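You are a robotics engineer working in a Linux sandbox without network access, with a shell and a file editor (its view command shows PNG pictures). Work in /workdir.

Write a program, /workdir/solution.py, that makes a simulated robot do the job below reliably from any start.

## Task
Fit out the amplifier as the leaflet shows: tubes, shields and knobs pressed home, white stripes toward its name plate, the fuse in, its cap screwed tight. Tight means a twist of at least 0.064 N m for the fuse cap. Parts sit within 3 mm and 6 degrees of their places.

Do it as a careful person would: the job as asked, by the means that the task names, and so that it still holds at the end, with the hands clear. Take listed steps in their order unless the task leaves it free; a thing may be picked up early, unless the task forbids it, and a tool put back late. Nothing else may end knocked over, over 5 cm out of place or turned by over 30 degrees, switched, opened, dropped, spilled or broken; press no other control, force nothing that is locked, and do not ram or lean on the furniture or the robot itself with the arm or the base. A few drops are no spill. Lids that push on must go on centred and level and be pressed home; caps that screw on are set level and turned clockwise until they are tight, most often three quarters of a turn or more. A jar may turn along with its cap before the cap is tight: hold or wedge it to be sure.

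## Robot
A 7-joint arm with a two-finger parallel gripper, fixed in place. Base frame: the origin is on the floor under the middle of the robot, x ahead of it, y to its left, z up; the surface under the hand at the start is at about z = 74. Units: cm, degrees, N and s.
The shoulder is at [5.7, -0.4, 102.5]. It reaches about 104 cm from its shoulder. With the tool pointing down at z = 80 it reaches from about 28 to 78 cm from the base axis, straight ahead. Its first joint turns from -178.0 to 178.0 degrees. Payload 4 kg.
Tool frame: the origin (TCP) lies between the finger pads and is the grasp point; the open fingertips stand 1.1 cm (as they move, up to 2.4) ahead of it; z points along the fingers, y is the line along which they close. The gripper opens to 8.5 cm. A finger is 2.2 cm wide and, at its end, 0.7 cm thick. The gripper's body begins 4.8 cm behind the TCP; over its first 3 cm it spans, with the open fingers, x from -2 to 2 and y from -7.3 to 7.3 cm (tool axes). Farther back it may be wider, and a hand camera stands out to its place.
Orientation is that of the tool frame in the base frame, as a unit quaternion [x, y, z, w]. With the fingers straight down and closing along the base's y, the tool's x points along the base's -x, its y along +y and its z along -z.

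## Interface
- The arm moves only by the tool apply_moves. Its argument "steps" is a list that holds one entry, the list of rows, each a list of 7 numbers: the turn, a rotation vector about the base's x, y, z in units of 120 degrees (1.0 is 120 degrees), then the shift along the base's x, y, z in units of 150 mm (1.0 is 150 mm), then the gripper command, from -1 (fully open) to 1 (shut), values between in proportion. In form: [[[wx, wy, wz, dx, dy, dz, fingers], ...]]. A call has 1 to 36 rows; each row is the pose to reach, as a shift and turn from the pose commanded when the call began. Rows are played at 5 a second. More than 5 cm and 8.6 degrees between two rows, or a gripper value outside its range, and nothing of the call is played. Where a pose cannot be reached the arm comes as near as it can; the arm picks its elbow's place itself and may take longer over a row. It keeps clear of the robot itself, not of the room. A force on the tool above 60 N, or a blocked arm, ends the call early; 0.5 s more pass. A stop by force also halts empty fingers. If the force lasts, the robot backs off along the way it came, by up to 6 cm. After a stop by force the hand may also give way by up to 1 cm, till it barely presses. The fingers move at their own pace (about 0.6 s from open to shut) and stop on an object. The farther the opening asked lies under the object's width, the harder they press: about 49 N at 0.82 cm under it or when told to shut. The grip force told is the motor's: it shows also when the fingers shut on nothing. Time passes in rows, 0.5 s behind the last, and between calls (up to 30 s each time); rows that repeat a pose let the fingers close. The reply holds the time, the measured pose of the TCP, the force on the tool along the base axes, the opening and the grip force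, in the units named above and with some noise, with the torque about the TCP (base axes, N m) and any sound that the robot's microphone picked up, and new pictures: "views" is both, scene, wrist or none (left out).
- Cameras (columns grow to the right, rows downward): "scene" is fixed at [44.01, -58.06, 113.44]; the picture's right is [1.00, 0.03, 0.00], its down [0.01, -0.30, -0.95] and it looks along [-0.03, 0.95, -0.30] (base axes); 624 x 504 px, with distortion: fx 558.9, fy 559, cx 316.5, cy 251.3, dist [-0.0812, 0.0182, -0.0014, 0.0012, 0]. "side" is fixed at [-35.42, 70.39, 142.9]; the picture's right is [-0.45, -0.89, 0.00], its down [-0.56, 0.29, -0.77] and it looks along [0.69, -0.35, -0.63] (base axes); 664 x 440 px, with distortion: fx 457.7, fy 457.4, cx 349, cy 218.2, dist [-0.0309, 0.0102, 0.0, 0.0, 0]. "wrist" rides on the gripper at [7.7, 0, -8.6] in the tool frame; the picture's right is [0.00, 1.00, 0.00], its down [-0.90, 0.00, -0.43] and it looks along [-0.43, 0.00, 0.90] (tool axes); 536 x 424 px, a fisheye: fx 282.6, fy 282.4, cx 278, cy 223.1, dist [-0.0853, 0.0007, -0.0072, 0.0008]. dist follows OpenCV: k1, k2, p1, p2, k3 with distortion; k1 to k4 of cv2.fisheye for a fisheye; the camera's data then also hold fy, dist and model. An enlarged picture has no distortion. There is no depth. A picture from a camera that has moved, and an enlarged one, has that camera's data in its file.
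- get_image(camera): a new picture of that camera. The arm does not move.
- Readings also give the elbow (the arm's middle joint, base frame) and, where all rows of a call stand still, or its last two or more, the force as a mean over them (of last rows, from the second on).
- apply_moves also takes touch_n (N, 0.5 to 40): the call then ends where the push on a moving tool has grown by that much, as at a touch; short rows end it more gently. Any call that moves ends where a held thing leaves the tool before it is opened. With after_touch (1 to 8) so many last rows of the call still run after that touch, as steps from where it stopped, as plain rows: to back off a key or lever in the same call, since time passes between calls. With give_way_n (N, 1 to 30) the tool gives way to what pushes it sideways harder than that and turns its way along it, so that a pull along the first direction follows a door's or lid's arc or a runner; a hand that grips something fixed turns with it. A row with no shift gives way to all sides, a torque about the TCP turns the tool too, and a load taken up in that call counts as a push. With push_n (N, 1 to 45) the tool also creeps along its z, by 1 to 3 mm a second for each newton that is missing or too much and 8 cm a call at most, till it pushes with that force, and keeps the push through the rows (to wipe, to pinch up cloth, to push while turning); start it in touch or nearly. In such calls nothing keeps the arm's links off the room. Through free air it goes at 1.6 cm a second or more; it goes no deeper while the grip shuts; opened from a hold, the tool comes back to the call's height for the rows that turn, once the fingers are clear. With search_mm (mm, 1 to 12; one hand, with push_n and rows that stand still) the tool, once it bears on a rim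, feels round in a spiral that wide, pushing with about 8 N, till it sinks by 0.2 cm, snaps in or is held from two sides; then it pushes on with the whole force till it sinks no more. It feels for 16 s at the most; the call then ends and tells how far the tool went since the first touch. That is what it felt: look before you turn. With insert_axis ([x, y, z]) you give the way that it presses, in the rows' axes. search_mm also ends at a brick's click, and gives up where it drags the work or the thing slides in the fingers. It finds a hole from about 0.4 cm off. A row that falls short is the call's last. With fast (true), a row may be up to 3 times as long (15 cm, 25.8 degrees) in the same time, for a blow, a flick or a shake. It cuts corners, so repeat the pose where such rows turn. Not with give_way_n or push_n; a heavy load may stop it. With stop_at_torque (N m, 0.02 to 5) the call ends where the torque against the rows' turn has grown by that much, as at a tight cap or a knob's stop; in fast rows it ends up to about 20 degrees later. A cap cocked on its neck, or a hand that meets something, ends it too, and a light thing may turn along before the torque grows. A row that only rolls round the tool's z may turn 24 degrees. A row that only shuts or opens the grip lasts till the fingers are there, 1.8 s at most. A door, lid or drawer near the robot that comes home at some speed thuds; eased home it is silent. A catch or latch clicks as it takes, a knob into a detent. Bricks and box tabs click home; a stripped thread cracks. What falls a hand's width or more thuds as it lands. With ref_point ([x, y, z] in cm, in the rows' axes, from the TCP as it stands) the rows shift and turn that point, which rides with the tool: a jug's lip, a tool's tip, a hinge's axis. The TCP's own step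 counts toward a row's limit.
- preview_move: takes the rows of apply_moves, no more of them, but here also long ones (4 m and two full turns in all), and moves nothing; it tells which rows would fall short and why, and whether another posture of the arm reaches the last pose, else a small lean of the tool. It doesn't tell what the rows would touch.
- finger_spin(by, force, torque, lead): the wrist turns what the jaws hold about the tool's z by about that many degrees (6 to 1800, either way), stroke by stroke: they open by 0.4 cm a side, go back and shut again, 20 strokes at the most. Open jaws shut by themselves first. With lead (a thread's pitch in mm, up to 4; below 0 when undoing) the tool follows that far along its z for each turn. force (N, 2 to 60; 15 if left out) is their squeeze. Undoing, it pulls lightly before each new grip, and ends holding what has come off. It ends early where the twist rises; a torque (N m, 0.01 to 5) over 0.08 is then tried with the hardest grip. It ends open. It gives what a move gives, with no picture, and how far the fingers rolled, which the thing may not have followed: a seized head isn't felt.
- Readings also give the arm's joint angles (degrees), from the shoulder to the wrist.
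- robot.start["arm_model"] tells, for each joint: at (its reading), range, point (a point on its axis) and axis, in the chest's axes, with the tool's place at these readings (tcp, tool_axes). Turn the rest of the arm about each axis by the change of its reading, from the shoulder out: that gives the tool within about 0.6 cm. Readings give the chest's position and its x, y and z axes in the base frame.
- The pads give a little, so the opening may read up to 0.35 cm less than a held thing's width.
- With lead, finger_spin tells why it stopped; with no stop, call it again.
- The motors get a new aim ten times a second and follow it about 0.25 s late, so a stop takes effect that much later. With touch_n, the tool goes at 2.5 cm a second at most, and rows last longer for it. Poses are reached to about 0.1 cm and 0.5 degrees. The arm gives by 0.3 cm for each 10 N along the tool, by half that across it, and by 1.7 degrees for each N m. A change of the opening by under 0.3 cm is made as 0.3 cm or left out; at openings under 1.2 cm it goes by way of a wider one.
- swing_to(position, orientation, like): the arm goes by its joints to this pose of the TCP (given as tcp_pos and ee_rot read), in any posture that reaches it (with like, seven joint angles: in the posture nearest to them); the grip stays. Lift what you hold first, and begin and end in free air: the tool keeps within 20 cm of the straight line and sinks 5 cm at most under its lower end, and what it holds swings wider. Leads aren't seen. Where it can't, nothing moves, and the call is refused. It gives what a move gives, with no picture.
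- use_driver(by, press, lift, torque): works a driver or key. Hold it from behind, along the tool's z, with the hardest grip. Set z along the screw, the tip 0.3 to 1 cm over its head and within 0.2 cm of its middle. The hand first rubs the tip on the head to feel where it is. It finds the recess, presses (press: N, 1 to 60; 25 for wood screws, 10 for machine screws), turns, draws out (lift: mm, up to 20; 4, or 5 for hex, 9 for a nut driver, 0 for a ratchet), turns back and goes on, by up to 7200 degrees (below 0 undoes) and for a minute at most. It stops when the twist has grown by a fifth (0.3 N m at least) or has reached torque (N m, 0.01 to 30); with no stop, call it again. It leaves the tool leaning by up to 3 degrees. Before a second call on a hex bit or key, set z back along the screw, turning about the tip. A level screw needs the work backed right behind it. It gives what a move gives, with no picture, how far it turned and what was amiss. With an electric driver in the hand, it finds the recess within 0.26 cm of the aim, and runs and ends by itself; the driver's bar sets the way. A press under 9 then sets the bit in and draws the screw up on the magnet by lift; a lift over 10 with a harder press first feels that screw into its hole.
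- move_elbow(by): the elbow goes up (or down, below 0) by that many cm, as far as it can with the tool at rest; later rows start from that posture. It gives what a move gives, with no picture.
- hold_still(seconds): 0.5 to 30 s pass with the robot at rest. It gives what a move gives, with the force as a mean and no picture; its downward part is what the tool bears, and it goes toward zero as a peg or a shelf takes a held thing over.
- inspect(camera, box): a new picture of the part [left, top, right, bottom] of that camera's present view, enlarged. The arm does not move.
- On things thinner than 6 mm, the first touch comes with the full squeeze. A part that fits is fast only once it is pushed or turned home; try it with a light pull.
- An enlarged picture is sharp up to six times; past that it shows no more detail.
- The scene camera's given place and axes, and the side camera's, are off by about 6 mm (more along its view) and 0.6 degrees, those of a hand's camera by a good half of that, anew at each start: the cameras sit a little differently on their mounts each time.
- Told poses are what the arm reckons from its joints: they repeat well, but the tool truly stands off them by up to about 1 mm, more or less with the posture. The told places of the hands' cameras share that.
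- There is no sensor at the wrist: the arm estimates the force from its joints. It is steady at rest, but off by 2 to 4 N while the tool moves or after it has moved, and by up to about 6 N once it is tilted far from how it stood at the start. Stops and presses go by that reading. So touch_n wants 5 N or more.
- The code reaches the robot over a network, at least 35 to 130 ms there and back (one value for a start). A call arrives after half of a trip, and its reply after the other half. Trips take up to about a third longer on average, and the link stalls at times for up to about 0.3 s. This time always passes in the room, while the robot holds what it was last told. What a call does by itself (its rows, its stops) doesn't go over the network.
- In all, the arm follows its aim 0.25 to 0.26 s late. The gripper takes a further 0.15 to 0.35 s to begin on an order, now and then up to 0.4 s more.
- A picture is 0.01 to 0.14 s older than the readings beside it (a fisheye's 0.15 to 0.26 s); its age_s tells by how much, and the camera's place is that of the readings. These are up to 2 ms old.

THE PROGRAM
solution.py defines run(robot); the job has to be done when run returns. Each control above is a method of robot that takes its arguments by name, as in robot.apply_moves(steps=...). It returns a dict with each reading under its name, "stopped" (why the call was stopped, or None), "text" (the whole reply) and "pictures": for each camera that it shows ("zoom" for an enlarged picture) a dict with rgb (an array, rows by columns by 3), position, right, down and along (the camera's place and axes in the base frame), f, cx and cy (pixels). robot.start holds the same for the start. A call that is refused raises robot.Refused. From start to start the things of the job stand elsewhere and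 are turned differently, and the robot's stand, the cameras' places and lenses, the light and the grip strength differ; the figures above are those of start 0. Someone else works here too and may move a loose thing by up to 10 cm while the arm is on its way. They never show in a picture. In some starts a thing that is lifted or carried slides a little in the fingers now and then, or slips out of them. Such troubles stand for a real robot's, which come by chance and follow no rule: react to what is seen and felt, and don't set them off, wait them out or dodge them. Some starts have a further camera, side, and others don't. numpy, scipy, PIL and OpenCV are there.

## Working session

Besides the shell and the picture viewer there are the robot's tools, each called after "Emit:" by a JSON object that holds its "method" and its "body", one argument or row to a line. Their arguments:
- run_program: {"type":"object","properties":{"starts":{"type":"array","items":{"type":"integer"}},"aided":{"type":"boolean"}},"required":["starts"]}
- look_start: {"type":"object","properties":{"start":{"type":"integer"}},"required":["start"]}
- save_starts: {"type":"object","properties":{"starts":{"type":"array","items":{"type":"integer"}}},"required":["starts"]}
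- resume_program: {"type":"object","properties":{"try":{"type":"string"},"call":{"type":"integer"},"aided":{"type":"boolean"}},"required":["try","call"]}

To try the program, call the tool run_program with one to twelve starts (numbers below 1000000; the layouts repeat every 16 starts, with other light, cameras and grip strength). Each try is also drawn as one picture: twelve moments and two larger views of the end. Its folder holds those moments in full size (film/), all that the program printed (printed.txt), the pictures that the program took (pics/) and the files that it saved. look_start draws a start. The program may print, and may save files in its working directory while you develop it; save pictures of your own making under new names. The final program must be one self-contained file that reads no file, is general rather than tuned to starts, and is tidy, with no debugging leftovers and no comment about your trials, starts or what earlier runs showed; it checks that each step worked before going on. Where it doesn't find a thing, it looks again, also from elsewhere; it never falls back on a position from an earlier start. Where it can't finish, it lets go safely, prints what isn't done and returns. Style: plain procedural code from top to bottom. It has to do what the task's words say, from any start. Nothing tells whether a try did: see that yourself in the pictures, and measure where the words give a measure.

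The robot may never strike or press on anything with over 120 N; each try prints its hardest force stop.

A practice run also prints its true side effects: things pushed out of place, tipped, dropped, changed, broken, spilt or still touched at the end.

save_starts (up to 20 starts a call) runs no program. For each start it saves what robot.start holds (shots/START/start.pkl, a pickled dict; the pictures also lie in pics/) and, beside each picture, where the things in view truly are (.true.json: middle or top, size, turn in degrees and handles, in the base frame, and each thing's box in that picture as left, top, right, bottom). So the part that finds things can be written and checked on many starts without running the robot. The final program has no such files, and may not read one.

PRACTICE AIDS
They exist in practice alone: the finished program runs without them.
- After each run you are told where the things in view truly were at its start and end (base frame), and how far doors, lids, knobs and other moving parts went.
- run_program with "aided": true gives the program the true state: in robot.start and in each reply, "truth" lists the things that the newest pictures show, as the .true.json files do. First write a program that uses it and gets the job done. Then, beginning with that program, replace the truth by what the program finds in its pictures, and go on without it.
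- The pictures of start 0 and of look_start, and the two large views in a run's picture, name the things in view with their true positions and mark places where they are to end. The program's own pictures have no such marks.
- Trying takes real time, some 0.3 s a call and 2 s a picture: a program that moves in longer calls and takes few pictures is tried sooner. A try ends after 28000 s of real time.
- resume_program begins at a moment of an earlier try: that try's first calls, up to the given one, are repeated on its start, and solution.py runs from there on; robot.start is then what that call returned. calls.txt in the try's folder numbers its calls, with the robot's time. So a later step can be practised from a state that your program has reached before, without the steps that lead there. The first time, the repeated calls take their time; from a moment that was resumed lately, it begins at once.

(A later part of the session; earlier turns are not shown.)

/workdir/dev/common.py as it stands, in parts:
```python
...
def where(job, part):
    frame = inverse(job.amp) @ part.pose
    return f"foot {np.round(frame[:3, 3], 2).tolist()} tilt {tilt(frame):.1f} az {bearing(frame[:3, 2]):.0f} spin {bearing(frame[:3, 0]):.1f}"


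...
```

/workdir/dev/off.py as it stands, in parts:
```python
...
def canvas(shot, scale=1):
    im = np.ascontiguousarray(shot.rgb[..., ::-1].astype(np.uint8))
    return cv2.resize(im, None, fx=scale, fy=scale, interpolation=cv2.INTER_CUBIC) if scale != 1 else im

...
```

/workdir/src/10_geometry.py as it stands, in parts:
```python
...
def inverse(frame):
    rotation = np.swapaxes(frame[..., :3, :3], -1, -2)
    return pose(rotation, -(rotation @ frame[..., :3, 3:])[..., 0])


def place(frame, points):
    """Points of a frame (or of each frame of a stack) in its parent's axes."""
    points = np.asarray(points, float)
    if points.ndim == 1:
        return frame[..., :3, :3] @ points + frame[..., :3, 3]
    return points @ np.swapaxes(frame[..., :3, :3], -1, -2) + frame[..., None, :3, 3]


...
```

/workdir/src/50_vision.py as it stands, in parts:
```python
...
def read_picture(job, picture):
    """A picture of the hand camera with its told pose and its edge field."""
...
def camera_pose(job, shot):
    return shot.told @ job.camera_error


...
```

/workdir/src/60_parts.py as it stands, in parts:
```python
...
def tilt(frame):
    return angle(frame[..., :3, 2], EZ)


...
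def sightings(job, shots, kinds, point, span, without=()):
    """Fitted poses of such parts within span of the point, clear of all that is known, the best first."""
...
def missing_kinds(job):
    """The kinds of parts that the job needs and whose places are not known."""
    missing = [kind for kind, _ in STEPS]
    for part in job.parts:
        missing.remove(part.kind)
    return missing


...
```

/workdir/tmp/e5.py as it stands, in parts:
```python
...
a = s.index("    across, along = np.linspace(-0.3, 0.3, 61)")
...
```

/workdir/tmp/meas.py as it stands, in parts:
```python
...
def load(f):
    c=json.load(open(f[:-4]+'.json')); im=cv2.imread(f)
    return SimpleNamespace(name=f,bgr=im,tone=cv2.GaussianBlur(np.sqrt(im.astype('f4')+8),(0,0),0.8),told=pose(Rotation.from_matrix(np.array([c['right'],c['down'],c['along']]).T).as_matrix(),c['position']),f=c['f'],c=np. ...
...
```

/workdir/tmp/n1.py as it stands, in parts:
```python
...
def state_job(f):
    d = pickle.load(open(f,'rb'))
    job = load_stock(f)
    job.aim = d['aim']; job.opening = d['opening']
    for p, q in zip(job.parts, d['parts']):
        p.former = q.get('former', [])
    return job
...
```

```bash
cd /workdir && ls runs/035_start259 runs/035_start259/pics | head -30; ls runs/035_start259/pics | wc -l; head -150 runs/033_start259/calls.txt | awk '{printf "%s:%s:%s ", $1,$2,substr($4,1,4)}'; echo; sed -n 1,75p runs/034_start259/log.txt | cut -c1-200
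```

```text
runs/035_start259:
calls.txt
film
film.png
moment.pkl
moment2.pkl
pics
printed.txt
solution.py

runs/035_start259/pics:
492_zoom.json
492_zoom.png
2
1:4.7:appl 2:5.8:hold 3:5.9:insp 4:10.9:swin 5:12.1:hold 6:12.2:insp 7:14.8:swin 8:16.0:hold 9:16.1:insp 10:19.9:swin 11:21.1:hold 12:21.2:insp 13:23.2:appl 14:24.4:hold 15:24.4:insp 16:26.2:appl 17:27.4:hold 18:27.4:insp 19:31.4:swin 20:32.6:hold 21:32.7:insp 22:35.5:swin 23:36.6:hold 24:36.7:insp 25:39.0:appl 26:40.2:hold 27:40.3:insp 28:42.7:appl 29:43.8:hold 30:43.9:insp 31:46.9:swin 32:48.1:hold 33:48.1:insp 34:51.3:appl 35:52.5:hold 36:52.5:insp 37:54.8:appl 38:56.0:hold 39:56.1:insp 40:58.1:appl 41:59.3:hold 42:59.4:insp 43:62.3:appl 44:63.5:hold 45:63.5:insp 46:67.7:swin 47:68.8:hold 48:68.9:insp 49:72.8:appl 50:74.0:hold 51:74.1:insp 52:76.4:appl 53:77.6:hold 54:77.7:insp 55:83.2:swin 56:84.4:hold 57:84.5:insp 58:90.8:swin 59:92.0:hold 60:92.0:insp 61:94.0:appl 62:95.2:hold 63:95.2:insp 64:98.7:swin 65:99.9:hold 66:100.0:insp 67:102.8:appl 68:103.9:hold 69:104.0:insp 70:107.2:swin 71:108.4:hold 72:108.4:insp 73:111.5:swin 74:112.6:hold 75:112.7:insp 76:115.7:appl 77:116.8:hold 78:116.9:insp 79:120.2:swin 80:121.3:hold 81:121.4:insp 82:134.8:appl 83:136.0:hold 84:136.1:insp 85:139.1:swin 86:140.3:hold 87:140.3:insp 88:152.4:swin 89:153.6:hold 90:153.7:insp 91:155.5:appl 92:156.7:hold 93:156.7:insp 94:165.6:swin 95:166.8:hold 96:166.9:insp 97:168.7:appl 98:169.9:hold 99:170.0:insp 100:179.0:swin 101:180.2:hold 102:180.2:insp 103:182.1:appl 104:183.3:hold 105:183.3:insp 106:191.8:swin 107:192.9:hold 108:193.0:insp 109:195.7:swin 110:196.9:hold 111:197.0:insp 112:205.5:appl 113:206.6:hold 114:206.7:insp 115:208.7:appl 116:209.8:hold 117:209.9:insp 118:222.1:swin 119:223.7:appl 120:224.8:hold 121:224.9:insp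 122:226.3:appl 123:229.4:swin 124:230.4:appl 125:231.6:hold 126:231.6:insp 127:240.3:appl 128:241.5:appl 129:245.8:swin 130:247.2:appl 131:248.4:hold 132:248.5:insp 133:250.6:appl 134:251.8:hold 135:253.6:appl 136:254.8:hold 137:256.2:appl 138:257.3:hold 139:257.4:insp 140:259.4:appl 141:269.3:swin 142:270.9:appl 143:272.0:hold 144:272.1:insp 145:273.6:appl 146:275.8:appl 147:277.0:appl 148:278.5:appl 149:280.1:appl 150:283.1:swin 
  79.9 found small tube 0.57 foot [-24.5, 0.0, 75.9] tilt 0.0 az 0 spin 0.0
  79.9 found small tube 0.55 foot [-24.5, 7.5, 75.9] tilt 0.0 az 0 spin 0.0
  79.9 found power tube 0.54 foot [-31.5, 7.5, 75.6] tilt 0.0 az 0 spin 0.0
  89.8 found small tube 0.59 foot [-24.5, -7.5, 75.9] tilt 0.0 az 0 spin 0.0
 121.9 found shield 0.71 foot [33.15, -9.57, 76.71] tilt 91.0 az -92 spin 88.9
 121.9 seen [ 32.6 -12.4  76.2] [('shield', np.float64(0.71)), ('shield', np.float64(0.71)), ('shield', np.float64(0.54))]
 134.4 seen [ 24.5 -14.5  75. ] [('knob', np.float64(0.62)), ('knob', np.float64(0.6)), ('knob', np.float64(0.6)), ('knob', np.float64(0.38))]
 148.0 seen [ 14.3 -13.   76.2] [('fuse cap', np.float64(0.61)), ('fuse cap', np.float64(0.61)), ('fuse cap', np.float64(0.59)), ('fuse cap', np.float64(0.59)), ('fuse cap', np.float64(0.58))]
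 161.9 found shield 0.59 foot [4.03, -12.03, 76.6] tilt 90.5 az -15 spin 163.5
 161.9 seen [  7.4 -11.2  76.2] [('shield', np.float64(0.59)), ('shield', np.float64(0.4)), ('shield', np.float64(0.4))]
 174.2 found power tube 0.57 foot [-15.92, -11.4, 76.82] tilt 89.4 az -166 spin 154.2
 174.2 seen [-16.3 -11.8  76.2] [('power tube', np.float64(0.57)), ('power tube', np.float64(0.57)), ('power tube', np.float64(0.56)), ('power tube', np.float64(0.56)), ('shield', np.float64(0.42))]
 187.5 found rectifier 0.74 foot [-37.15, 6.19, 75.56] tilt 89.4 az -160 spin -134.9
 187.5 seen [-37.    5.9  75. ] [('rectifier', np.float64(0.74)), ('rectifier', np.float64(0.74)), ('rectifier', np.float64(0.74)), ('rectifier', np.float64(0.74))]
 199.5 found shield 0.69 foot [19.83, 11.86, 76.69] tilt 90.2 az -5 spin 172.8
 199.5 seen [20.9 12.2 76.2] [('shield', np.float64(0.69)), ('shield', np.float64(0.69)), ('shield', np.float64(0.69)), ('shield', np.float64(0.54)), ('shield', np.float64(0.49)), ('shield', np.float6
 208.8 seen [24.5 17.6 75. ] [('knob', np.float64(0.75)), ('knob', np.float64(0.75)), ('knob', np.float64(0.72)), ('knob', np.float64(0.71)), ('knob', np.float64(0.71)), ('knob', np.float64(0.69)), ('
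 208.8 listed [('fuse cap', 'foot [13.85, -12.09, 76.49] tilt 91.9 az -75 spin 84.8'), ('knob', 'foot [24.82, 17.52, 74.04] tilt 0.7 az 155 spin 45.1'), ('knob', 'foot [24.52, -13.92, 75.15] tilt 1.1 
 208.8 ===== rectifier (-5.2, 5.5, 81.4)
 223.6 located rectifier 0.69 0.09
 223.6 stripe [ 0.04  0.   10.32]
 223.6 foot [-37.12, 6.2, 75.64] tilt 89.5 az -159 spin -69.5
 223.6       truth: off [0.11 0.02 0.09] tilt 89 90 yaw -115 -114.0
 223.6 move: pitch 105 cost 7.1 open 1.1 to [23.9  3.3 76.8] tilt 90
 236.6 last look 0.57 [-0.03  0.02 -0.  ] [0. 0. 0.]
 236.6       truth: off [0.07 0.03 0.09] tilt 89 90 yaw -115 -114.0
 242.4 shut 3.2 42.4 [-2.6, 0.5, 1.2] [ 0.02 -0.05 -0.01]
 245.0       truth: off [0.08 0.02 0.09] tilt 89 90 yaw -115 -114.0
 245.0 held 0.58 foot [-0.01  0.03  0.04] turn [ 0.   0.3 -0.1]
 260.4       truth: off [ 0.07 -0.01  0.05] tilt 90 91 yaw 19 19.0
 260.4 held 0.45 foot [-0.01  0.    0.02] turn [ 0.   0.3 -0. ]
 264.0 touch [23.84, 3.26, 76.87] F [0.4, 0.5, 0.9] T [0.08, -0.01, 0.36] gap 3.2 stop: stopped in row 7: the force on the tool changed by as much as was asked; the commanded pose now lies on the row'
 279.8 located rectifier 0.61 0.15
 279.8 stripe [0. 0. 0.]
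 279.8 foot [23.8, 3.33, 76.75] tilt 90.3 az -26 spin 63.7
 279.8       truth: off [-0.02 -0.05 -0.05] tilt 90 90 yaw 19 19.0
 279.8 move: pitch 45 cost 8.9 open 1.1 to [-31.5  -7.5  75.6] tilt 0
 292.1 last look 0.64 [-0.08  0.1   0.  ] [-0.  -0.   0.3]
 292.1       truth: off [-0.08  0.06 -0.05] tilt 90 90 yaw 19 19.0
 298.3 shut 3.2 42.8 [-0.5, -0.4, -0.6] [-0.02  0.06 -0.01]
 301.0       truth: off [0.02 0.14 0.02] tilt 90 90 yaw 19 19.0
 301.0 held 0.48 foot [-0.01  0.   -0.01] turn [0. 0. 0.]
 315.3       truth: off [ 0.1 -0.  -0.1] tilt 0 0 yaw -105 -105.0
 315.3 held 0.56 foot [-0.01  0.   -0.02] turn [-0. -0. -0.]
 320.8 touch [-31.54, -7.49, 75.54] F [0.6, -0.8, 3.5] T [-0.14, 0.4, 0.09] gap 3.2 stop: None []
 333.1 located rectifier 0.71 0.1
 333.1 stripe [0.35 0.   0.26]
 333.1 foot [-31.55, -7.44, 75.54] tilt 0.0 az 0 spin -59.8
 333.1       truth: off [ 0.07  0.06 -0.1 ] tilt 0 0 yaw -105 -105.0
 333.1 move: pitch 0 cost 1.8 open 1.1 to [-5.2  5.5 80.4] tilt 0
 345.4 last look 0.71 [ 0.02 -0.    0.  ] [ 0. -0. -0.]
 345.4       truth: off [ 0.09  0.05 -0.1 ] tilt 0 0 yaw -105 -105.0
 351.7 shut 3.12 43.0 [-1.5, 0.5, 0.3] [-0.01  0.02  0.09]
 354.2       truth: off [ 0.08  0.06 -0.05] tilt 0 0 yaw -105 -105.0
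 354.2 held 0.68 foot [ 0.01 -0.   -0.02] turn [ 0.1 -0.   0. ]
 364.0       truth: off [ 0.02  0.02 -0.06] tilt 0 0 yaw -45 -46.0
 364.0 held 0.43 foot [-0.02  0.   -0.01] turn [ 0.  -0.2 -0. ]
 369.7 touch [-5.19, 5.51, 80.51] F [-1.6, 0.4, 0.3] T [-0.02, -0.21, 0.27] gap 3.12 stop: stopped in row 17: the force on the tool changed by as much as was asked; the commanded pose now lies on the 
 371.4 push 14 [-5.22, 5.55, 80.5] F [-3.5, -3.3, 14.3] T [-0.23, -0.13, 0.27] gap 3.12 stop: None []
 373.2 push 22 [-5.21, 5.55, 80.48] F [-4.4, -5.7, 22.2] T [-0.35, -0.06, 0.28] gap 3.12 stop: None []
 375.1 push 30 [-5.24, 5.51, 80.37] F [-6.3, -8.6, 30.0] T [-0.44, -0.09, 0.23] gap 3.12 stop: None ['heard: snap']
 376.7 unloaded [-5.24, 5.51, 80.37] F [-2.3, 0.5, -0.4] T [0.0, -0.32, 0.22] gap 3.12 stop: None []
 384.8 stripe [0.75 0.   2.32]
 384.8 check 0.43 [-0.02 -0.   -0.  ] 0.1 foot [-5.22, 5.49, 80.4] tilt 0.0 az 0 spin -0.4
 384.8 ===== power tube (0.0, 5.5, 81.4)
 394.1 located power tube 0.57 0.07
 394.1 stripe [0.66 0.   2.29]
 394.1 foot [-31.55, 7.49, 75.65] tilt 0.0 az 0 spin 0.9
 394.1       truth: off [ 0.03 -0.    0.02] tilt 0 0 yaw -44 -45.0
 394.1 move: pitch 0 cost 2.6 open 1.1 to [ 0.   5.5 80.4] tilt 0
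 404.5 last look 0.71 [ 0.01  0.01 -0.  ] [-0. -0.  0.]
 404.5       truth: off [0.04 0.01 0.02] tilt 0 0 yaw -44 -45.0
 411.6 shut 3.2 42.2 [-0.1, 0.1, -0.2] [ 0.    0.04 -0.01]
 414.1       truth: off [0.04 0.07 0.03] tilt 0 0 yaw -44 -45.0
 414.1 held 0.61 foot [ 0.   -0.01  0.04] turn [ 0.2 -0.1  0. ]
```

```bash
cd /workdir && cat src/60_parts.py
```

```text
# ---------------------------------------------------------------- finding the parts

def middle(shape, frame):
    return place(frame, shape.length / 2 * EZ)


def tilt(frame):
    return angle(frame[..., :3, 2], EZ)


def end_for_end(shape, frame):
    return frame @ shift(shape.length * EZ) @ turn(EX, 180)


def laid_flat(job, shape, frame):
    """The pose of a lying part set flat on the surface under it, if it nearly is."""
    centre = middle(shape, frame)
    rise = surface_height(job, centre[None])[0] + shape.radius - centre[2]
    if abs(rise) > 0.25 or abs(tilt(frame) - 90) > 7:
        return frame
    return shift(centre + rise * EZ) @ turn(EZ, bearing(frame[:3, 2])) @ turn(EY, 90) @ shift(-shape.length / 2 * EZ)


def colour_map(shot, colour):
    """From -1 to about 1 for each pixel: how well it shows that colour. Red is rare here, and counts for more."""
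    if colour not in shot.fields:
        red, green, blue = np.moveaxis(cv2.GaussianBlur(shot.rgb, (0, 0), 1.0) + 3, 2, 0)
        brightest = np.maximum(np.maximum(red, green), blue)
        level = np.median(brightest)
        shot.fields[colour] = np.clip({
            "black": lambda: (0.62 - brightest / level) / 0.15,
            "metal": lambda: np.minimum(brightest / level - 0.4, blue / brightest - 0.45) / 0.15,
            "red": lambda: (0.47 - green / red) / 0.12,
            "yellow": lambda: np.minimum(0.45 - blue / green, green / red - 0.5) / 0.1,
        }[colour](), -1, 1.3 if colour == "red" else 1).astype(np.float32)
    return shot.fields[colour]


def painted_spots(shape, eye):
    """For each painted piece that the eye sees: its colour and points on it."""
    spokes = ring(np.arange(0, 360, 30))
    for (foot, head, lower, upper), colour in shape.paint:
        share = np.array([0.2, 0.5, 0.8])[:, None, None]
        points = spokes * (lower + share * (upper - lower)) + (foot + share * (head - foot)) * EZ
        facing = np.sum(unit(spokes * (head - foot) + (lower - upper) * EZ) * unit(eye - points), axis=-1)
        if np.any(facing > 0.3):
            yield colour, points[facing > 0.3]


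def part_outline(job, shape, screens):
    return visible_outline(job, lambda eye: round_outline(shape, eye, min(0.25, shape.radius / 4)), screens)


def part_match(job, shots, shape, frame, screens):
    """From about 0 to 1: how well the shots show such a part at this pose, by its edges and its colours."""
    frames = in_cameras(job, shots, frame)
    edges = outline_matches(shots, part_outline(job, shape, screens), frames)
    colours = [np.ones(1)]
    for shot, seen in zip(shots, frames):
        for colour, points in painted_spots(shape, inverse(seen)[:3, 3]):
            points = points[in_view(job, shot, place(frame, points), screens)]
            colours.append(sample(colour_map(shot, colour), project(shot, place(seen, points))))
    return edges.sum() / (len(edges) + 8) - 0.2 * (1 - np.concatenate(colours).mean())


def fit_part(job, shots, shape, frame, screens, reaches, spread=(0.5, 0.5, 0.5, 10, 10, 10), axes=np.eye(4)):
    """The part's pose near the given one that suits the shots best, and its match.

    spread tells how far it may have shifted along, and turned about, these axes through its middle.
    """
    pivot = pose(axes[:3, :3], middle(shape, frame))
    local = inverse(pivot) @ frame
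    values = fit_outline(shots, part_outline(job, shape, screens),
                         lambda values: in_cameras(job, shots, pivot @ twist(values) @ local), spread, reaches)
    frame = pivot @ twist(values) @ local
    return frame, part_match(job, shots, shape, frame, screens)


def refit(job, shot, shape, frames, screens, spread, axes=np.eye(4), margin=0.2):
    """The part's pose and match in one shot: near the first of these poses, unless another wins by the margin."""
    seen = inverse(camera_pose(job, shot)) @ frames
    points, directions = part_outline(job, shape, screens)(shot, seen[0])
    if len(points) < 5:
        return frames[0], 0.0
    pixels, normals = drawn(shot, place(seen, points[::2]), directions[::2] @ np.swapaxes(seen[:, :3, :3], 1, 2))
    rough = edge_match(shot, pixels, normals, round(0.06 * shot.focus[0] / seen[0, 2, 3])).mean(axis=1)
    best = fit_part(job, [shot], shape, frames[0], screens, [0.3, 0.2, 0.1, 0.06], spread, axes)
    least = best[1] + margin
    for _ in range(3 if least < 0.6 else 0):
        frame = frames[np.argmax(rough)]
        rough[(distance(frames, frame) < 0.35) & (angle(frames[:, :3, 2], frame[:3, 2]) < 9)] = -1
        frame, match = fit_part(job, [shot], shape, frame, screens, [0.15, 0.1, 0.08, 0.06], spread, axes)
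        if match > least:
            best, least = (frame, match), match
    return best


def resting_turns(shape):
    """Ways in which the part may be turned where it rests, with its middle at the origin."""
    tilts = [30, 60, 90, 105, 125, 150] if shape.length < 3 * shape.radius else [76, 90, 104]
    ways = grid(tilts, np.linspace(0, 360, int(5 * shape.length) + 8, endpoint=False))
    ways = np.vstack([ways, grid([0] if shape.holes else [0, 180], [0])])
    return turn(EZ, ways[:, 1]) @ turn(EY, ways[:, 0]) @ shift(-shape.length / 2 * EZ)


def rough_matches(views, shape, frame, middles):
    """Roughly how well the part, so turned, suits the views (shot, to camera, blur) at each of these nearby middles."""
    centre, matches = np.median(middles, axis=0), 0
    for shot, to_camera, blur in views:
        seen = to_camera @ shift(centre) @ frame
        eye = inverse(seen)[:3, 3]
        points, directions = round_outline(shape, eye, 0.22 * np.sqrt(shape.length * shape.radius))
        pixels, normals = drawn(shot, place(seen, points), directions @ seen[:3, :3].T)
        slides = (project(shot, place(to_camera, middles)) - project(shot, place(to_camera, centre)))[:, None]
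        matches = matches + blur / 2 * edge_match(shot, pixels + slides, normals, blur).mean(axis=1)
        colours = [sample(colour_map(shot, colour), project(shot, place(seen, points[::2])) + slides)
                   for colour, points in painted_spots(shape, eye)]
        matches -= 0.2 * (1 - np.hstack(colours).mean(axis=1)) if colours else 0
    return matches


def rough_poses(job, shots, shape, point, span, things):
    """For each way of resting, the free spots near the point where the part suits the shots best: (match, pose)."""
    keel = np.array([[max(lower, upper), 0, height] for foot, head, lower, upper in shape.hull
                     for height in np.linspace(foot, head, int((head - foot) / 1.5) + 2)])
    views = [(shot, to_camera, round(0.15 * shot.focus[0] / place(to_camera, point)[2]))
             for shot, to_camera in zip(shots, in_cameras(job, shots, np.eye(4)))]
    free = point + grid(*[np.arange(-6, 6.1, 0.25)] * 2, [0])
    free[:, 2] = surface_height(job, free)
    free = free[clearance(things, (free + EZ)[:, None]) > 0.4]
    shares = [-0.3, 0, 0.3] if shape.length > 6 else [0]
    for frame in resting_turns(shape):
        for share in shares:
            offsets = (free - point - share * shape.length * frame[:3, 2])[:, :2]
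            spots = free[np.linalg.norm(offsets, axis=1) < span + 0.42 * shape.length / len(shares)]
            if len(spots):
                underside = spots[:, None] + place(frame, keel)
                middles = spots + np.max(surface_height(job, underside) - underside[..., 2], axis=1)[:, None] * EZ
                matches = rough_matches(views, shape, frame, middles)
                yield matches.max(), shift(middles[np.argmax(matches)]) @ frame


def overlap(shape, frame, things):
    """How deep the part's core reaches into the things."""
    axis = place(frame, np.outer(np.linspace(0.6, shape.length - 0.6, 9), EZ))
    return 0.5 * min(shape.radius, 1.0) - clearance(things, axis[None])[0]


def ranked(found):
    """Sightings (match, kind, pose) with the best first; a long part explains more than a short one."""
    return sorted(found, key=lambda sighting: (0.2 - sighting[0]) * SHAPES[sighting[1]].length ** 0.6)


def sightings(job, shots, kinds, point, span, without=()):
    """Fitted poses of such parts within span of the point, clear of all that is known, the best first."""
    things, reaches = obstacles(job, without), [0.8, 0.7, 0.6, 0.5, 0.4, 0.3, 0.25, 0.2, 0.12, 0.08]
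    found = []
    for kind in sorted(set(kinds)):
        shape = SHAPES[kind]
        tried = []
        for _, frame in sorted(rough_poses(job, shots, shape, point, span, things), key=lambda guess: -guess[0]):
            new = all(angle(frame[:3, 2], other[:3, 2]) > 25 or distance(frame, other) > 2 for other in tried)
            if len(tried) < (10 if new else 5):
                tried.append(frame)
                frame, match = fit_part(job, shots, shape, frame, things, reaches)
                if overlap(shape, frame, things) < 0:
                    found.append((match, kind, frame))
    return ranked(found)


def oddness(job, shot, spots, things):
    """How little the surfaces at these spots look bare in the shot, from 0 to 1; -1 where it does not show them."""
    to_camera = inverse(camera_pose(job, shot))
    brightness = np.log(cv2.GaussianBlur(shot.rgb, (0, 0), 1.2).sum(axis=2) + 30)
    contrast = cv2.morphologyEx(brightness, cv2.MORPH_GRADIENT, np.ones((5, 5)))
    odd = np.maximum(np.clip((contrast - 0.12) / 0.15, 0, 1), np.clip(colour_map(shot, "black"), 0, 1) / 4)
    shown = in_view(job, shot, spots + 0.1 * EZ, things, border=8)
    return np.where(shown, sample(odd, project(shot, place(to_camera, spots))), -1)


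def odd_places(job, shots, low, high, highest):
    """Places of an area (in the amplifier's frame) where the shots show something unexplained, the oddest first."""
    xs, ys = np.arange(low[0], high[0], 0.3), np.arange(low[1], high[1], 0.3)
    spots = place(job.amp, grid(xs, ys, [0]))
    spots[:, 2] = surface_height(job, spots)
    levels = spots[:, 2].reshape(len(xs), len(ys))
    plain = (ndimage.morphological_gradient(levels, 3) == 0) & (levels < highest)
    for hole in place(job.amp, BIG_HOLES + SMALL_HOLES + FUSE_HOLES):
        plain &= np.linalg.norm(spots - hole, axis=1).reshape(levels.shape) > 1.3
    things = [(frame, half + 0.15 * is_round, is_round) for frame, half, is_round in obstacles(job)]
    total, weight = np.zeros(levels.shape), np.zeros(levels.shape)
    for shot in shots:
        odd = oddness(job, shot, spots, things).reshape(levels.shape)
        steepness = unit(shot.told[:3, 3] - spots)[:, 2].reshape(levels.shape) ** 20
        trust = ndimage.binary_erosion(odd >= 0) * plain * steepness
        total, weight = total + trust * odd, weight + trust
    density = (ndimage.gaussian_filter(total / (weight + 1e-6), 2.5)
               / (0.3 + 0.7 * ndimage.gaussian_filter(1.0 * (weight > 1e-6), 2.5)))
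    peaks = np.flatnonzero((density == ndimage.maximum_filter(density, 9)) & (density > 0.12))
    return [(density.flat[peak], spots[peak] + EZ) for peak in peaks[np.argsort(-density.flat[peaks])]]


def in_hole(job, shape, hole):
    return job.amp @ shift(np.array(hole) - shape.sink * EZ)


def standing_sightings(job, shots, kinds, point=None):
    """Fitted poses of such parts in the holes made for them (near the point, if given), the best first.

    Only slanting views count: from straight above, an empty hole looks too much like a part's top.
    """
    things = obstacles(job)
    found = []
    for kind in sorted(set(kinds)):
        shape = SHAPES[kind]
        for frame in (in_hole(job, shape, hole) for hole in shape.holes):
            if point is not None and np.linalg.norm((frame[:3, 3] - point)[:2]) > 3:
                continue
            ends = place(frame, np.outer([shape.sink + 0.3, shape.length], EZ))
            slanting = [shot for shot in shots
                        if angle((shot.told - frame)[:3, 3], EZ) > 12 and in_view(job, shot, ends, things).all()]
            fits = [fit_part(job, [shot], shape, frame, things, [0.25, 0.15, 0.1], (0.1, 0.1, 0.03, 0.7, 0.7, 1))
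                    for shot in slanting]
            if fits:
                found.append((np.mean([match for _, match in fits]), kind, frame))
    return sorted(found, key=lambda sighting: -sighting[0])


def missing_kinds(job):
    """The kinds of parts that the job needs and whose places are not known."""
    missing = [kind for kind, _ in STEPS]
    for part in job.parts:
        missing.remove(part.kind)
    return missing


def loose_parts(job, kind):
    return [part for part in job.parts if part.kind == kind and not part.fitted]


def known_parts(job):
    return [thing for part in job.parts for thing in hull_drums(part.shape, part.pose)]


def accept(job, found):
    """Takes sure sightings of missing parts into the list of parts; it asks more where closer looks have shown none."""
    for match, kind, frame in found:
        shape = SHAPES[kind]
        misses = sum(lost == kind and np.linalg.norm(point - middle(shape, frame)) < 0.7 for lost, point in job.losses)
        if (match > SURE_MATCH + 0.1 * max(misses - 1, 0) and kind in missing_kinds(job)
                and overlap(shape, frame, known_parts(job)) < 0):
            job.parts.append(SimpleNamespace(kind=kind, shape=shape, pose=frame, former=[], fitted=False, tries=0))
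            log(job, "found", kind, round(match, 2), where(job, job.parts[-1])) if SHAPES[kind].length > 4 else None


def survey(job, low, high):
    """Pictures from above of an area of the amplifier's frame, lane by lane, as far as the arm reaches."""
    xs, ys = (np.linspace(start, end, 2 * int(np.ceil((end - start) / 23)) + 1)[1::2] for start, end in zip(low, high))
    shots = []
    for lane, y in enumerate(ys):
        for x in xs[::-1 if lane % 2 else 1]:
            with suppress(Trouble):
                shots.append(look_at(job, place(job.amp, [x, y, 76]), 16, 37, eagerness=2))
    return shots


def unexplained(job, spot):
    return clearance(known_parts(job), spot[None, None])[0] > 0.9


def close_looks(job, spot, sides):
    shots = []
    for side in sides:
        shots.append(look_at(job, spot, 7.5, 25, side, shots))
    return shots


def check_holes(job, shots, low, high):
    """Finds missing parts that stand in the holes of an area: in the shots, else by close looks."""
    accept(job, standing_sightings(job, shots, missing_kinds(job)))
    for hole in SMALL_HOLES + BIG_HOLES + FUSE_HOLES:
        kinds = [kind for kind in missing_kinds(job) if hole in SHAPES[kind].holes]
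        spot, aside = place(job.amp, hole) + EZ, 0.45 * job.amp[:3, 1]
        if kinds and unexplained(job, spot) and np.all((np.array(low) < hole[:2]) & (np.array(high) > hole[:2])):
            with suppress(Trouble):
                accept(job, standing_sightings(job, close_looks(job, spot, [EZ + aside, EZ - aside]), kinds, spot))


def identify_parts(job, shots, low, high, highest):
    """Finds missing parts in an area that the shots show: in their holes, then by close looks at all that is odd.

    A piece of a tube can pass for a cap or a knob, so the short parts are chosen anew after each look.
    """
    check_holes(job, shots, low, high)
    before, found, visited = len(job.parts), [], []
    for least in (0.55, 0.4, 0.25):
        places = [spot for density, spot in odd_places(job, shots, low, high, highest) if density > least][:20]
        while places and missing_kinds(job):
            spot = places.pop(int(np.argmin(np.linalg.norm(places - job.aim[:3, 3], axis=1))) if least > 0.5 else 0)
            if unexplained(job, spot) and all(np.linalg.norm(spot - other) > 1.5 for other in visited):
                visited.append(spot)
                with suppress(Trouble):
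                    close = close_looks(job, spot, [EZ, EZ])
                    job.parts[before:] = [part for part in job.parts[before:] if part.shape.length > 4]
                    accept(job, standing_sightings(job, close, missing_kinds(job), spot))
                    sure = [seen for seen in sightings(job, close, missing_kinds(job), spot, 1.6)
                            if seen[0] > SURE_MATCH]
                    found += sure[:1] + [seen for seen in sure[1:] if seen[0] > CLEAR_MATCH]
                    accept(job, ranked(found))
                    log(job, "seen", np.round(place(inverse(job.amp), spot), 1), [(kind, round(match, 2)) for match, kind, _ in sure])
        if not missing_kinds(job):
            break
    log(job, "listed", [(part.kind, where(job, part)) for part in job.parts[before:] if part.shape.length < 4])


def take_stock(job):
    """Surveys the table: the leaflet and the basket, which the hand has to keep clear of, and all the parts."""
    shots = survey(job, *WORK_AREA)
    align_amplifier(job, shots)
    amp = job.amp
    back = [look_at(job, place(amp, [x, 28, 86]), 24, 42, amp[:3, :3] @ [0, -0.6, 1]) for x in (-8, 14)]
    leaflet = find_polygon(job, back + shots[-4:-1], LEAFLET_FACE,
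                           np.arange(-30, 30), np.arange(15, 34, 0.7), np.arange(-24, 25, 2))
    side = [look_at(job, place(amp, [52, 18, 80]), 24, 42)]
    basket = find_polygon(job, side + shots[4:7], BASKET_RIM,
                          np.arange(44, 66, 0.8), np.arange(5, 32, 0.8), np.arange(-90, 90, 3))
    if leaflet is None:
        job.bystanders = [box(amp, (-40, 40), (20, 80), (0, 101))]
    else:
        job.bystanders = [box(leaflet @ shift(LEAFLET_FACE[0] * EZ) @ turn(EX, -30), (-21, 21), (0, 9), (-0.3, 30.1))]
    if basket is None:
        job.bystanders += [box(amp, (38, 80), (2, 60), (0, 86))]
    else:
        job.bystanders += [box(basket, (-12.6, 12.6), (-15.6, 15.6), (0, 83)),
                           box(basket, (-10, 10), (-12, 12), (0, 86))]
    job.unexplored = [box(amp, (-80, 80), (-40, 40), (0, 82))]
    identify_parts(job, shots, *WORK_AREA, highest=78)
    job.unexplored = []


def scan(job, low, high):
    if missing_kinds(job):
        identify_parts(job, survey(job, low, high), low, high, highest=82)


def comb(job):
    """Looks closely all round where the missing parts were lost, since a small one hardly shows in a survey."""
    points = [point for kind, point in job.losses if kind in missing_kinds(job)][-3:]
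    spots, found = [], []
    for spot in (point + step for point in points for step in grid([-7.5, 0, 7.5], [-7.5, 0, 7.5], [0])):
        spot[2] = surface_height(job, spot[None])[0] + 1
        if all(np.linalg.norm(spot - other) > 3 for other in spots):
            spots.append(spot)
            with suppress(Trouble):
                found += sightings(job, close_looks(job, spot, [EZ, EZ]), missing_kinds(job), spot, 4.2)
    log(job, "combed", len(spots), [(kind, round(match, 2), np.round(place(inverse(job.amp), frame[:3, 3]), 1).tolist()) for match, kind, frame in ranked(found)[:6]])
    accept(job, ranked(found))


def search(job):
    """Seeks the missing parts: round where one was lost, all over the work area, more closely, and farther out."""
    low, high = np.array(WORK_AREA)
    set_fingers(job, FULL_OPENING)
    job.unexplored = [box(job.amp, (-80, 80), (-40, 40), (0, 82))]
    if job.lost_near is not None:
        spot = place(inverse(job.amp), job.lost_near)[:2]
        scan(job, spot - 11.4, spot + 11.4)
    scan(job, low, high)
    comb(job)
    scan(job, low - 14, high + (14, 4))
    job.unexplored, job.lost_near = [], None
```

Emit:
{"method": "resume_program", "body": {
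  "try": "033_start259",
  "call": 96
}}

```text
start 259: the program ran to its end; ended at 168 s after 1 calls; force stops 0; side effects: none; picture: runs/036_start259/film.png
truly, at the start (base frame, cm): glass fuse middle [47.0, 15.2, 76.8], turned -45.0 degrees; rectifier tube middle [4.5, 75.1, 75.6], turned -114.0 degrees; black power tube middle [6.5, 48.5, 76.8], turned -120.0 degrees; black power tube middle [13.1, 70.4, 80.6], turned -45.0 degrees; small glass tube middle [7.4, 54.8, 78.7], turned -45.0 degrees; tube shield middle [26.0, 28.6, 76.6], turned 29.0 degrees; small glass tube middle [12.7, 60.1, 78.7], turned -45.0 degrees; tube shield middle [44.4, 10.4, 76.6], turned 136.0 degrees; small glass tube middle [18.0, 65.4, 78.7], turned -45.0 degrees; tube shield middle [54.5, 34.7, 76.6], turned 40.0 degrees; control knob middle [37.5, 15.6, 76.1], turned -65.0 degrees; control knob middle [60.0, 37.6, 74.9], turned -120.0 degrees; fuse cap middle [30.5, 23.2, 76.3], turned -37.0 degrees; amplifier chassis middle [30.1, 42.8, 81.2], turned -45.0 degrees; amplifier board middle [30.1, 42.8, 75.3], turned -45.0 degrees; amplifier leaflet middle [46.4, 66.6, 87.3], turned -52.0 degrees
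truly, at the end (base frame, cm): glass fuse middle [47.0, 15.2, 76.8], turned -45.0 degrees; rectifier tube middle [4.5, 75.1, 75.6], turned -114.0 degrees; black power tube middle [6.5, 48.5, 76.8], turned -120.0 degrees; black power tube middle [13.1, 70.4, 80.6], turned -45.0 degrees; small glass tube middle [7.4, 54.8, 78.7], turned -45.0 degrees; tube shield middle [26.0, 28.6, 76.6], turned 29.0 degrees; small glass tube middle [12.7, 60.1, 78.7], turned -45.0 degrees; tube shield middle [44.4, 10.4, 76.6], turned 136.0 degrees; small glass tube middle [18.0, 65.4, 78.7], turned -45.0 degrees; tube shield middle [54.5, 34.7, 76.6], turned 40.0 degrees; control knob middle [37.5, 15.6, 76.1], turned -65.0 degrees; control knob middle [60.0, 37.6, 74.9], turned -120.0 degrees; fuse cap middle [30.5, 23.2, 76.3], turned -37.0 degrees; amplifier chassis middle [30.1, 42.8, 81.2], turned -45.0 degrees; amplifier board middle [30.1, 42.8, 75.3], turned -45.0 degrees
2.38 times; it has an f, cx and cy of its own
t: 167.9
tcp_pos: [38.11, 21.25, 92.55]
ee_rot: [0.143, 0.99, 0.0, -0.001]
wrist_force: [-0.5, -0.4, 0.3]
mean force: [-0.49, -0.36, 0.24]
ft_torque: [0.16, -0.01, 0.19]
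finger_gap: 8.53
grasp_force: 0.1
joint angles: [34.1, 18.5, 1.1, 108.4, -0.5, 53.1, 130.9]
elbow: [17.41, 7.11, 142.4]
chest position: [-0.0, 0.01, 102.48]
chest axes: [[1.0, 0.0, 0.0], [0.0, 1.0, 0.0], [0.0, 0.0, 1.0]]
```

Emit:
{"method": "resume_program", "body": {
  "try": "033_start259",
  "call": 99
}}

```text
start 259: the program ran to its end; ended at 171 s after 1 calls; force stops 0; side effects: none; picture: runs/037_start259/film.png
truly, at the start (base frame, cm): glass fuse middle [47.0, 15.2, 76.8], turned -45.0 degrees; rectifier tube middle [4.5, 75.1, 75.6], turned -114.0 degrees; black power tube middle [6.5, 48.5, 76.8], turned -120.0 degrees; black power tube middle [13.1, 70.4, 80.6], turned -45.0 degrees; small glass tube middle [7.4, 54.8, 78.7], turned -45.0 degrees; tube shield middle [26.0, 28.6, 76.6], turned 29.0 degrees; small glass tube middle [12.7, 60.1, 78.7], turned -45.0 degrees; tube shield middle [44.4, 10.4, 76.6], turned 136.0 degrees; small glass tube middle [18.0, 65.4, 78.7], turned -45.0 degrees; tube shield middle [54.5, 34.7, 76.6], turned 40.0 degrees; control knob middle [37.5, 15.6, 76.1], turned -65.0 degrees; control knob middle [60.0, 37.6, 74.9], turned -120.0 degrees; fuse cap middle [30.5, 23.2, 76.3], turned -37.0 degrees; amplifier chassis middle [30.1, 42.8, 81.2], turned -45.0 degrees; amplifier board middle [30.1, 42.8, 75.3], turned -45.0 degrees; amplifier leaflet middle [46.4, 66.6, 87.3], turned -52.0 degrees
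truly, at the end (base frame, cm): glass fuse middle [47.0, 15.2, 76.8], turned -45.0 degrees; rectifier tube middle [4.5, 75.1, 75.6], turned -114.0 degrees; black power tube middle [6.5, 48.5, 76.8], turned -120.0 degrees; black power tube middle [13.1, 70.4, 80.6], turned -45.0 degrees; small glass tube middle [7.4, 54.8, 78.7], turned -45.0 degrees; tube shield middle [26.0, 28.6, 76.6], turned 29.0 degrees; small glass tube middle [12.7, 60.1, 78.7], turned -45.0 degrees; tube shield middle [44.4, 10.4, 76.6], turned 136.0 degrees; small glass tube middle [18.0, 65.4, 78.7], turned -45.0 degrees; tube shield middle [54.5, 34.7, 76.6], turned 40.0 degrees; control knob middle [37.5, 15.6, 76.1], turned -65.0 degrees; control knob middle [60.0, 37.6, 74.9], turned -120.0 degrees; fuse cap middle [30.5, 23.2, 76.3], turned -37.0 degrees; amplifier chassis middle [30.1, 42.8, 81.2], turned -45.0 degrees; amplifier board middle [30.1, 42.8, 75.3], turned -45.0 degrees; amplifier leaflet middle [46.4, 66.6, 87.3], turned -52.0 degrees
2.22 times; it has an f, cx and cy of its own
t: 171.1
tcp_pos: [31.31, 35.94, 87.6]
ee_rot: [-0.114, 0.984, -0.139, 0.015]
wrist_force: [-1.1, -0.9, 1.1]
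mean force: [-1.11, -0.81, 1.05]
ft_torque: [0.16, -0.14, 0.23]
finger_gap: 8.53
grasp_force: 0.1
joint angles: [59.2, 36.7, -4.4, 90.5, 14.1, 66.1, 122.9]
elbow: [19.3, 21.31, 136.21]
chest position: [-0.0, 0.01, 102.48]
chest axes: [[1.0, 0.0, 0.0], [0.0, 1.0, 0.0], [0.0, 0.0, 1.0]]
```

```bash
cd /workdir && cat > tmp/n2.py <<'E'
exec(open('/workdir/tmp/n1.py').read().split("if __name__")[0])
f='/workdir/runs/034_start259/stock.pkl'
job = state_job(f); d = pickle.load(open(f,'rb'))
job.offsets = list(d['offsets'])
allparts = job.parts
shots=[]
for r in ('036','037'):
    m = pickle.load(open(f'/workdir/runs/{r}_start259/moment.pkl','rb')); job.reading = pickle.load(open(f'/workdir/runs/{r}_start259/moment2.pkl','rb'))
    shots.append(read_picture(job, m['pictures']['zoom']))
    s = shots[-1]; cam = camera_pose(job, s); ray = cam[:3,:3] @ np.append((np.array([268,268]) - s.centre)/s.focus, 1)
    spot = cam[:3,3] + ray*(76.2-cam[2,3])/ray[2]; print('spot', place(inverse(job.amp), spot))
job.parts = [p for p in allparts if p.shape.holes and tilt(p.pose)<8] + [p for p in allparts if p.kind=='shield'][:1]
found = sightings(job, shots, missing_kinds(job), spot, 1.6)
for m,k,fr in found[:14]:
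    print(round(m,2), k, where(job, SimpleNamespace(pose=fr)))
ims = [canvas(s) for s in shots]
cv2.imwrite('/workdir/tmp/a.png', np.hstack([cv2.resize(i,(536,536)) for i in ims]))
E
python3 tmp/n2.py
```

```text
spot [ 13.15 -13.81  76.19]
spot [ 15.53 -15.84  76.19]
0.64 fuse cap foot [14.48, -14.99, 76.29] tilt 89.1 az 104 spin 162.4
0.64 fuse cap foot [14.49, -14.99, 76.28] tilt 88.7 az 104 spin 98.0
0.63 fuse cap foot [14.49, -14.99, 76.27] tilt 88.7 az 105 spin 106.2
0.63 fuse cap foot [14.49, -14.99, 76.29] tilt 88.9 az 105 spin 84.5
0.63 fuse cap foot [13.77, -12.12, 76.32] tilt 90.6 az -76 spin 101.4
0.59 fuse cap foot [13.82, -12.17, 76.25] tilt 85.2 az -78 spin -86.9
0.25 shield foot [13.1, -13.75, 77.12] tilt 92.2 az 11 spin -170.2
0.25 knob foot [14.48, -14.65, 75.88] tilt 54.7 az 104 spin 108.3
0.24 knob foot [15.33, -13.91, 76.26] tilt 95.8 az -169 spin 15.5
0.24 knob foot [13.27, -13.98, 77.0] tilt 93.7 az 3 spin -177.0
0.23 knob foot [15.2, -13.84, 76.43] tilt 91.6 az -167 spin 13.3
0.21 knob foot [14.43, -14.43, 75.84] tilt 42.7 az 105 spin 108.9
0.21 knob foot [14.14, -14.09, 76.4] tilt 133.0 az -33 spin 140.9
0.21 knob foot [14.25, -14.12, 76.41] tilt 150.1 az -50 spin 119.2
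```

View /workdir/tmp/a.png

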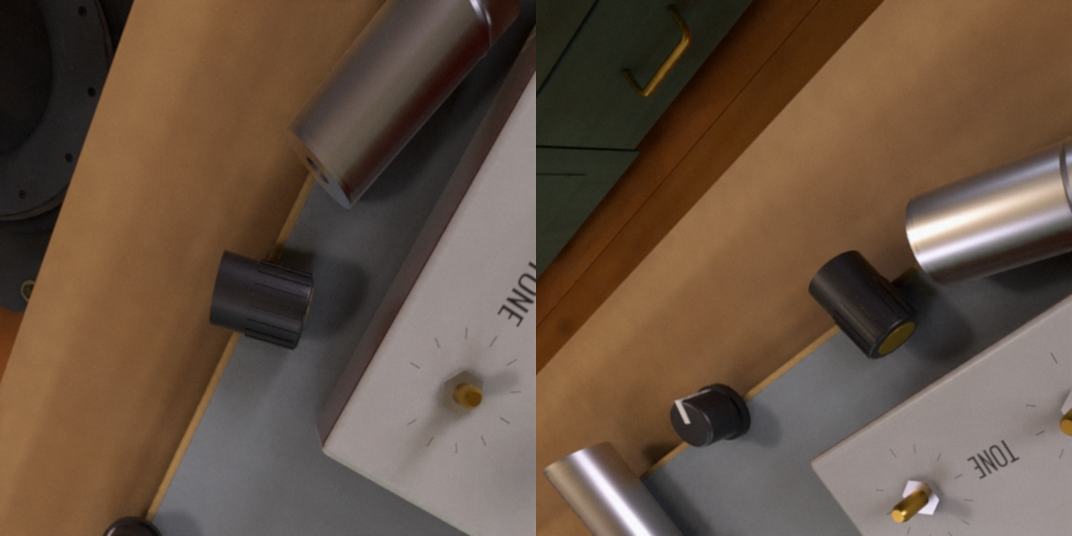

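Emit:
{"method": "resume_program", "body": {
  "try": "033_start259",
  "call": 102
}}

```text
start 259: the program ran to its end; ended at 181 s after 1 calls; force stops 0; side effects: none; picture: runs/038_start259/film.png
truly, at the start (base frame, cm): glass fuse middle [47.0, 15.2, 76.8], turned -45.0 degrees; rectifier tube middle [4.5, 75.1, 75.6], turned -114.0 degrees; black power tube middle [6.5, 48.5, 76.8], turned -120.0 degrees; black power tube middle [13.1, 70.4, 80.6], turned -45.0 degrees; small glass tube middle [7.4, 54.8, 78.7], turned -45.0 degrees; tube shield middle [26.0, 28.6, 76.6], turned 29.0 degrees; small glass tube middle [12.7, 60.1, 78.7], turned -45.0 degrees; tube shield middle [44.4, 10.4, 76.6], turned 136.0 degrees; small glass tube middle [18.0, 65.4, 78.7], turned -45.0 degrees; tube shield middle [54.5, 34.7, 76.6], turned 40.0 degrees; control knob middle [37.5, 15.6, 76.1], turned -65.0 degrees; control knob middle [60.0, 37.6, 74.9], turned -120.0 degrees; fuse cap middle [30.5, 23.2, 76.3], turned -37.0 degrees; amplifier chassis middle [30.1, 42.8, 81.2], turned -45.0 degrees; amplifier board middle [30.1, 42.8, 75.3], turned -45.0 degrees; amplifier leaflet middle [46.4, 66.6, 87.3], turned -52.0 degrees
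truly, at the end (base frame, cm): glass fuse middle [47.0, 15.2, 76.8], turned -45.0 degrees; rectifier tube middle [4.5, 75.1, 75.6], turned -114.0 degrees; black power tube middle [6.5, 48.5, 76.8], turned -120.0 degrees; black power tube middle [13.1, 70.4, 80.6], turned -45.0 degrees; small glass tube middle [7.4, 54.8, 78.7], turned -45.0 degrees; tube shield middle [26.0, 28.6, 76.6], turned 29.0 degrees; small glass tube middle [12.7, 60.1, 78.7], turned -45.0 degrees; tube shield middle [44.4, 10.4, 76.6], turned 136.0 degrees; small glass tube middle [18.0, 65.4, 78.7], turned -45.0 degrees; tube shield middle [54.5, 34.7, 76.6], turned 40.0 degrees; control knob middle [37.5, 15.6, 76.1], turned -65.0 degrees; control knob middle [60.0, 37.6, 74.9], turned -120.0 degrees; fuse cap middle [30.5, 23.2, 76.3], turned -37.0 degrees; amplifier chassis middle [30.1, 42.8, 81.2], turned -45.0 degrees; orange t-shirt middle [80.6, 19.1, 77.6], its own corners (two of the hem, then the upper outer ends) [[86.6, 13.9, 74.5], [80.9, 18.4, 74.5], [84.1, 29.6, 74.5], [79.1, 9.8, 74.5]], the middle of its top edge [76.3, 26.7, 74.9], 20% lying open; amplifier board middle [30.1, 42.8, 75.3], turned -45.0 degrees
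2.38 times; it has an f, cx and cy of its own
t: 181.3
tcp_pos: [43.16, 11.26, 91.33]
ee_rot: [0.286, 0.958, -0.001, 0.0]
wrist_force: [-1.5, -0.5, 0.2]
mean force: [-1.56, -0.51, 0.2]
ft_torque: [0.19, -0.16, 0.2]
finger_gap: 8.53
grasp_force: 0.1
joint angles: [16.6, 20.0, -0.2, 108.9, 0.2, 51.1, 129.8]
elbow: [19.9, 3.61, 142.01]
chest position: [-0.0, 0.01, 102.48]
chest axes: [[1.0, 0.0, 0.0], [0.0, 1.0, 0.0], [0.0, 0.0, 1.0]]
```

Emit:
{"method": "resume_program", "body": {
  "try": "033_start259",
  "call": 105
}}

```text
start 259: the program ran to its end; ended at 184 s after 1 calls; force stops 0; side effects: none; picture: runs/039_start259/film.png
truly, at the start (base frame, cm): glass fuse middle [47.0, 15.2, 76.8], turned -45.0 degrees; rectifier tube middle [4.5, 75.1, 75.6], turned -114.0 degrees; black power tube middle [6.5, 48.5, 76.8], turned -120.0 degrees; black power tube middle [13.1, 70.4, 80.6], turned -45.0 degrees; small glass tube middle [7.4, 54.8, 78.7], turned -45.0 degrees; tube shield middle [26.0, 28.6, 76.6], turned 29.0 degrees; small glass tube middle [12.7, 60.1, 78.7], turned -45.0 degrees; tube shield middle [44.4, 10.4, 76.6], turned 136.0 degrees; small glass tube middle [18.0, 65.4, 78.7], turned -45.0 degrees; tube shield middle [54.5, 34.7, 76.6], turned 40.0 degrees; control knob middle [37.5, 15.6, 76.1], turned -65.0 degrees; control knob middle [60.0, 37.6, 74.9], turned -120.0 degrees; fuse cap middle [30.5, 23.2, 76.3], turned -37.0 degrees; amplifier chassis middle [30.1, 42.8, 81.2], turned -45.0 degrees; amplifier board middle [30.1, 42.8, 75.3], turned -45.0 degrees; amplifier leaflet middle [46.4, 66.6, 87.3], turned -52.0 degrees
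truly, at the end (base frame, cm): glass fuse middle [47.0, 15.2, 76.8], turned -45.0 degrees; rectifier tube middle [4.5, 75.1, 75.6], turned -114.0 degrees; black power tube middle [6.5, 48.5, 76.8], turned -120.0 degrees; black power tube middle [13.1, 70.4, 80.6], turned -45.0 degrees; small glass tube middle [7.4, 54.8, 78.7], turned -45.0 degrees; tube shield middle [26.0, 28.6, 76.6], turned 29.0 degrees; small glass tube middle [12.7, 60.1, 78.7], turned -45.0 degrees; tube shield middle [44.4, 10.4, 76.6], turned 136.0 degrees; small glass tube middle [18.0, 65.4, 78.7], turned -45.0 degrees; tube shield middle [54.5, 34.7, 76.6], turned 40.0 degrees; control knob middle [37.5, 15.6, 76.1], turned -65.0 degrees; control knob middle [60.0, 37.6, 74.9], turned -120.0 degrees; fuse cap middle [30.5, 23.2, 76.3], turned -37.0 degrees; amplifier chassis middle [30.1, 42.8, 81.2], turned -45.0 degrees; amplifier board middle [30.1, 42.8, 75.3], turned -45.0 degrees
2.94 times; it has an f, cx and cy of its own
t: 184.4
tcp_pos: [33.08, 17.51, 89.14]
ee_rot: [0.032, 0.99, -0.071, 0.119]
wrist_force: [-0.4, 0.5, 1.6]
mean force: [-0.34, 0.41, 1.73]
ft_torque: [0.21, 0.0, 0.2]
finger_gap: 8.53
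grasp_force: 0.1
joint angles: [43.5, 13.9, -5.1, 127.2, 27.3, 39.6, 106.7]
elbow: [13.7, 6.51, 143.31]
chest position: [-0.0, 0.01, 102.48]
chest axes: [[1.0, 0.0, 0.0], [0.0, 1.0, 0.0], [0.0, 0.0, 1.0]]
```

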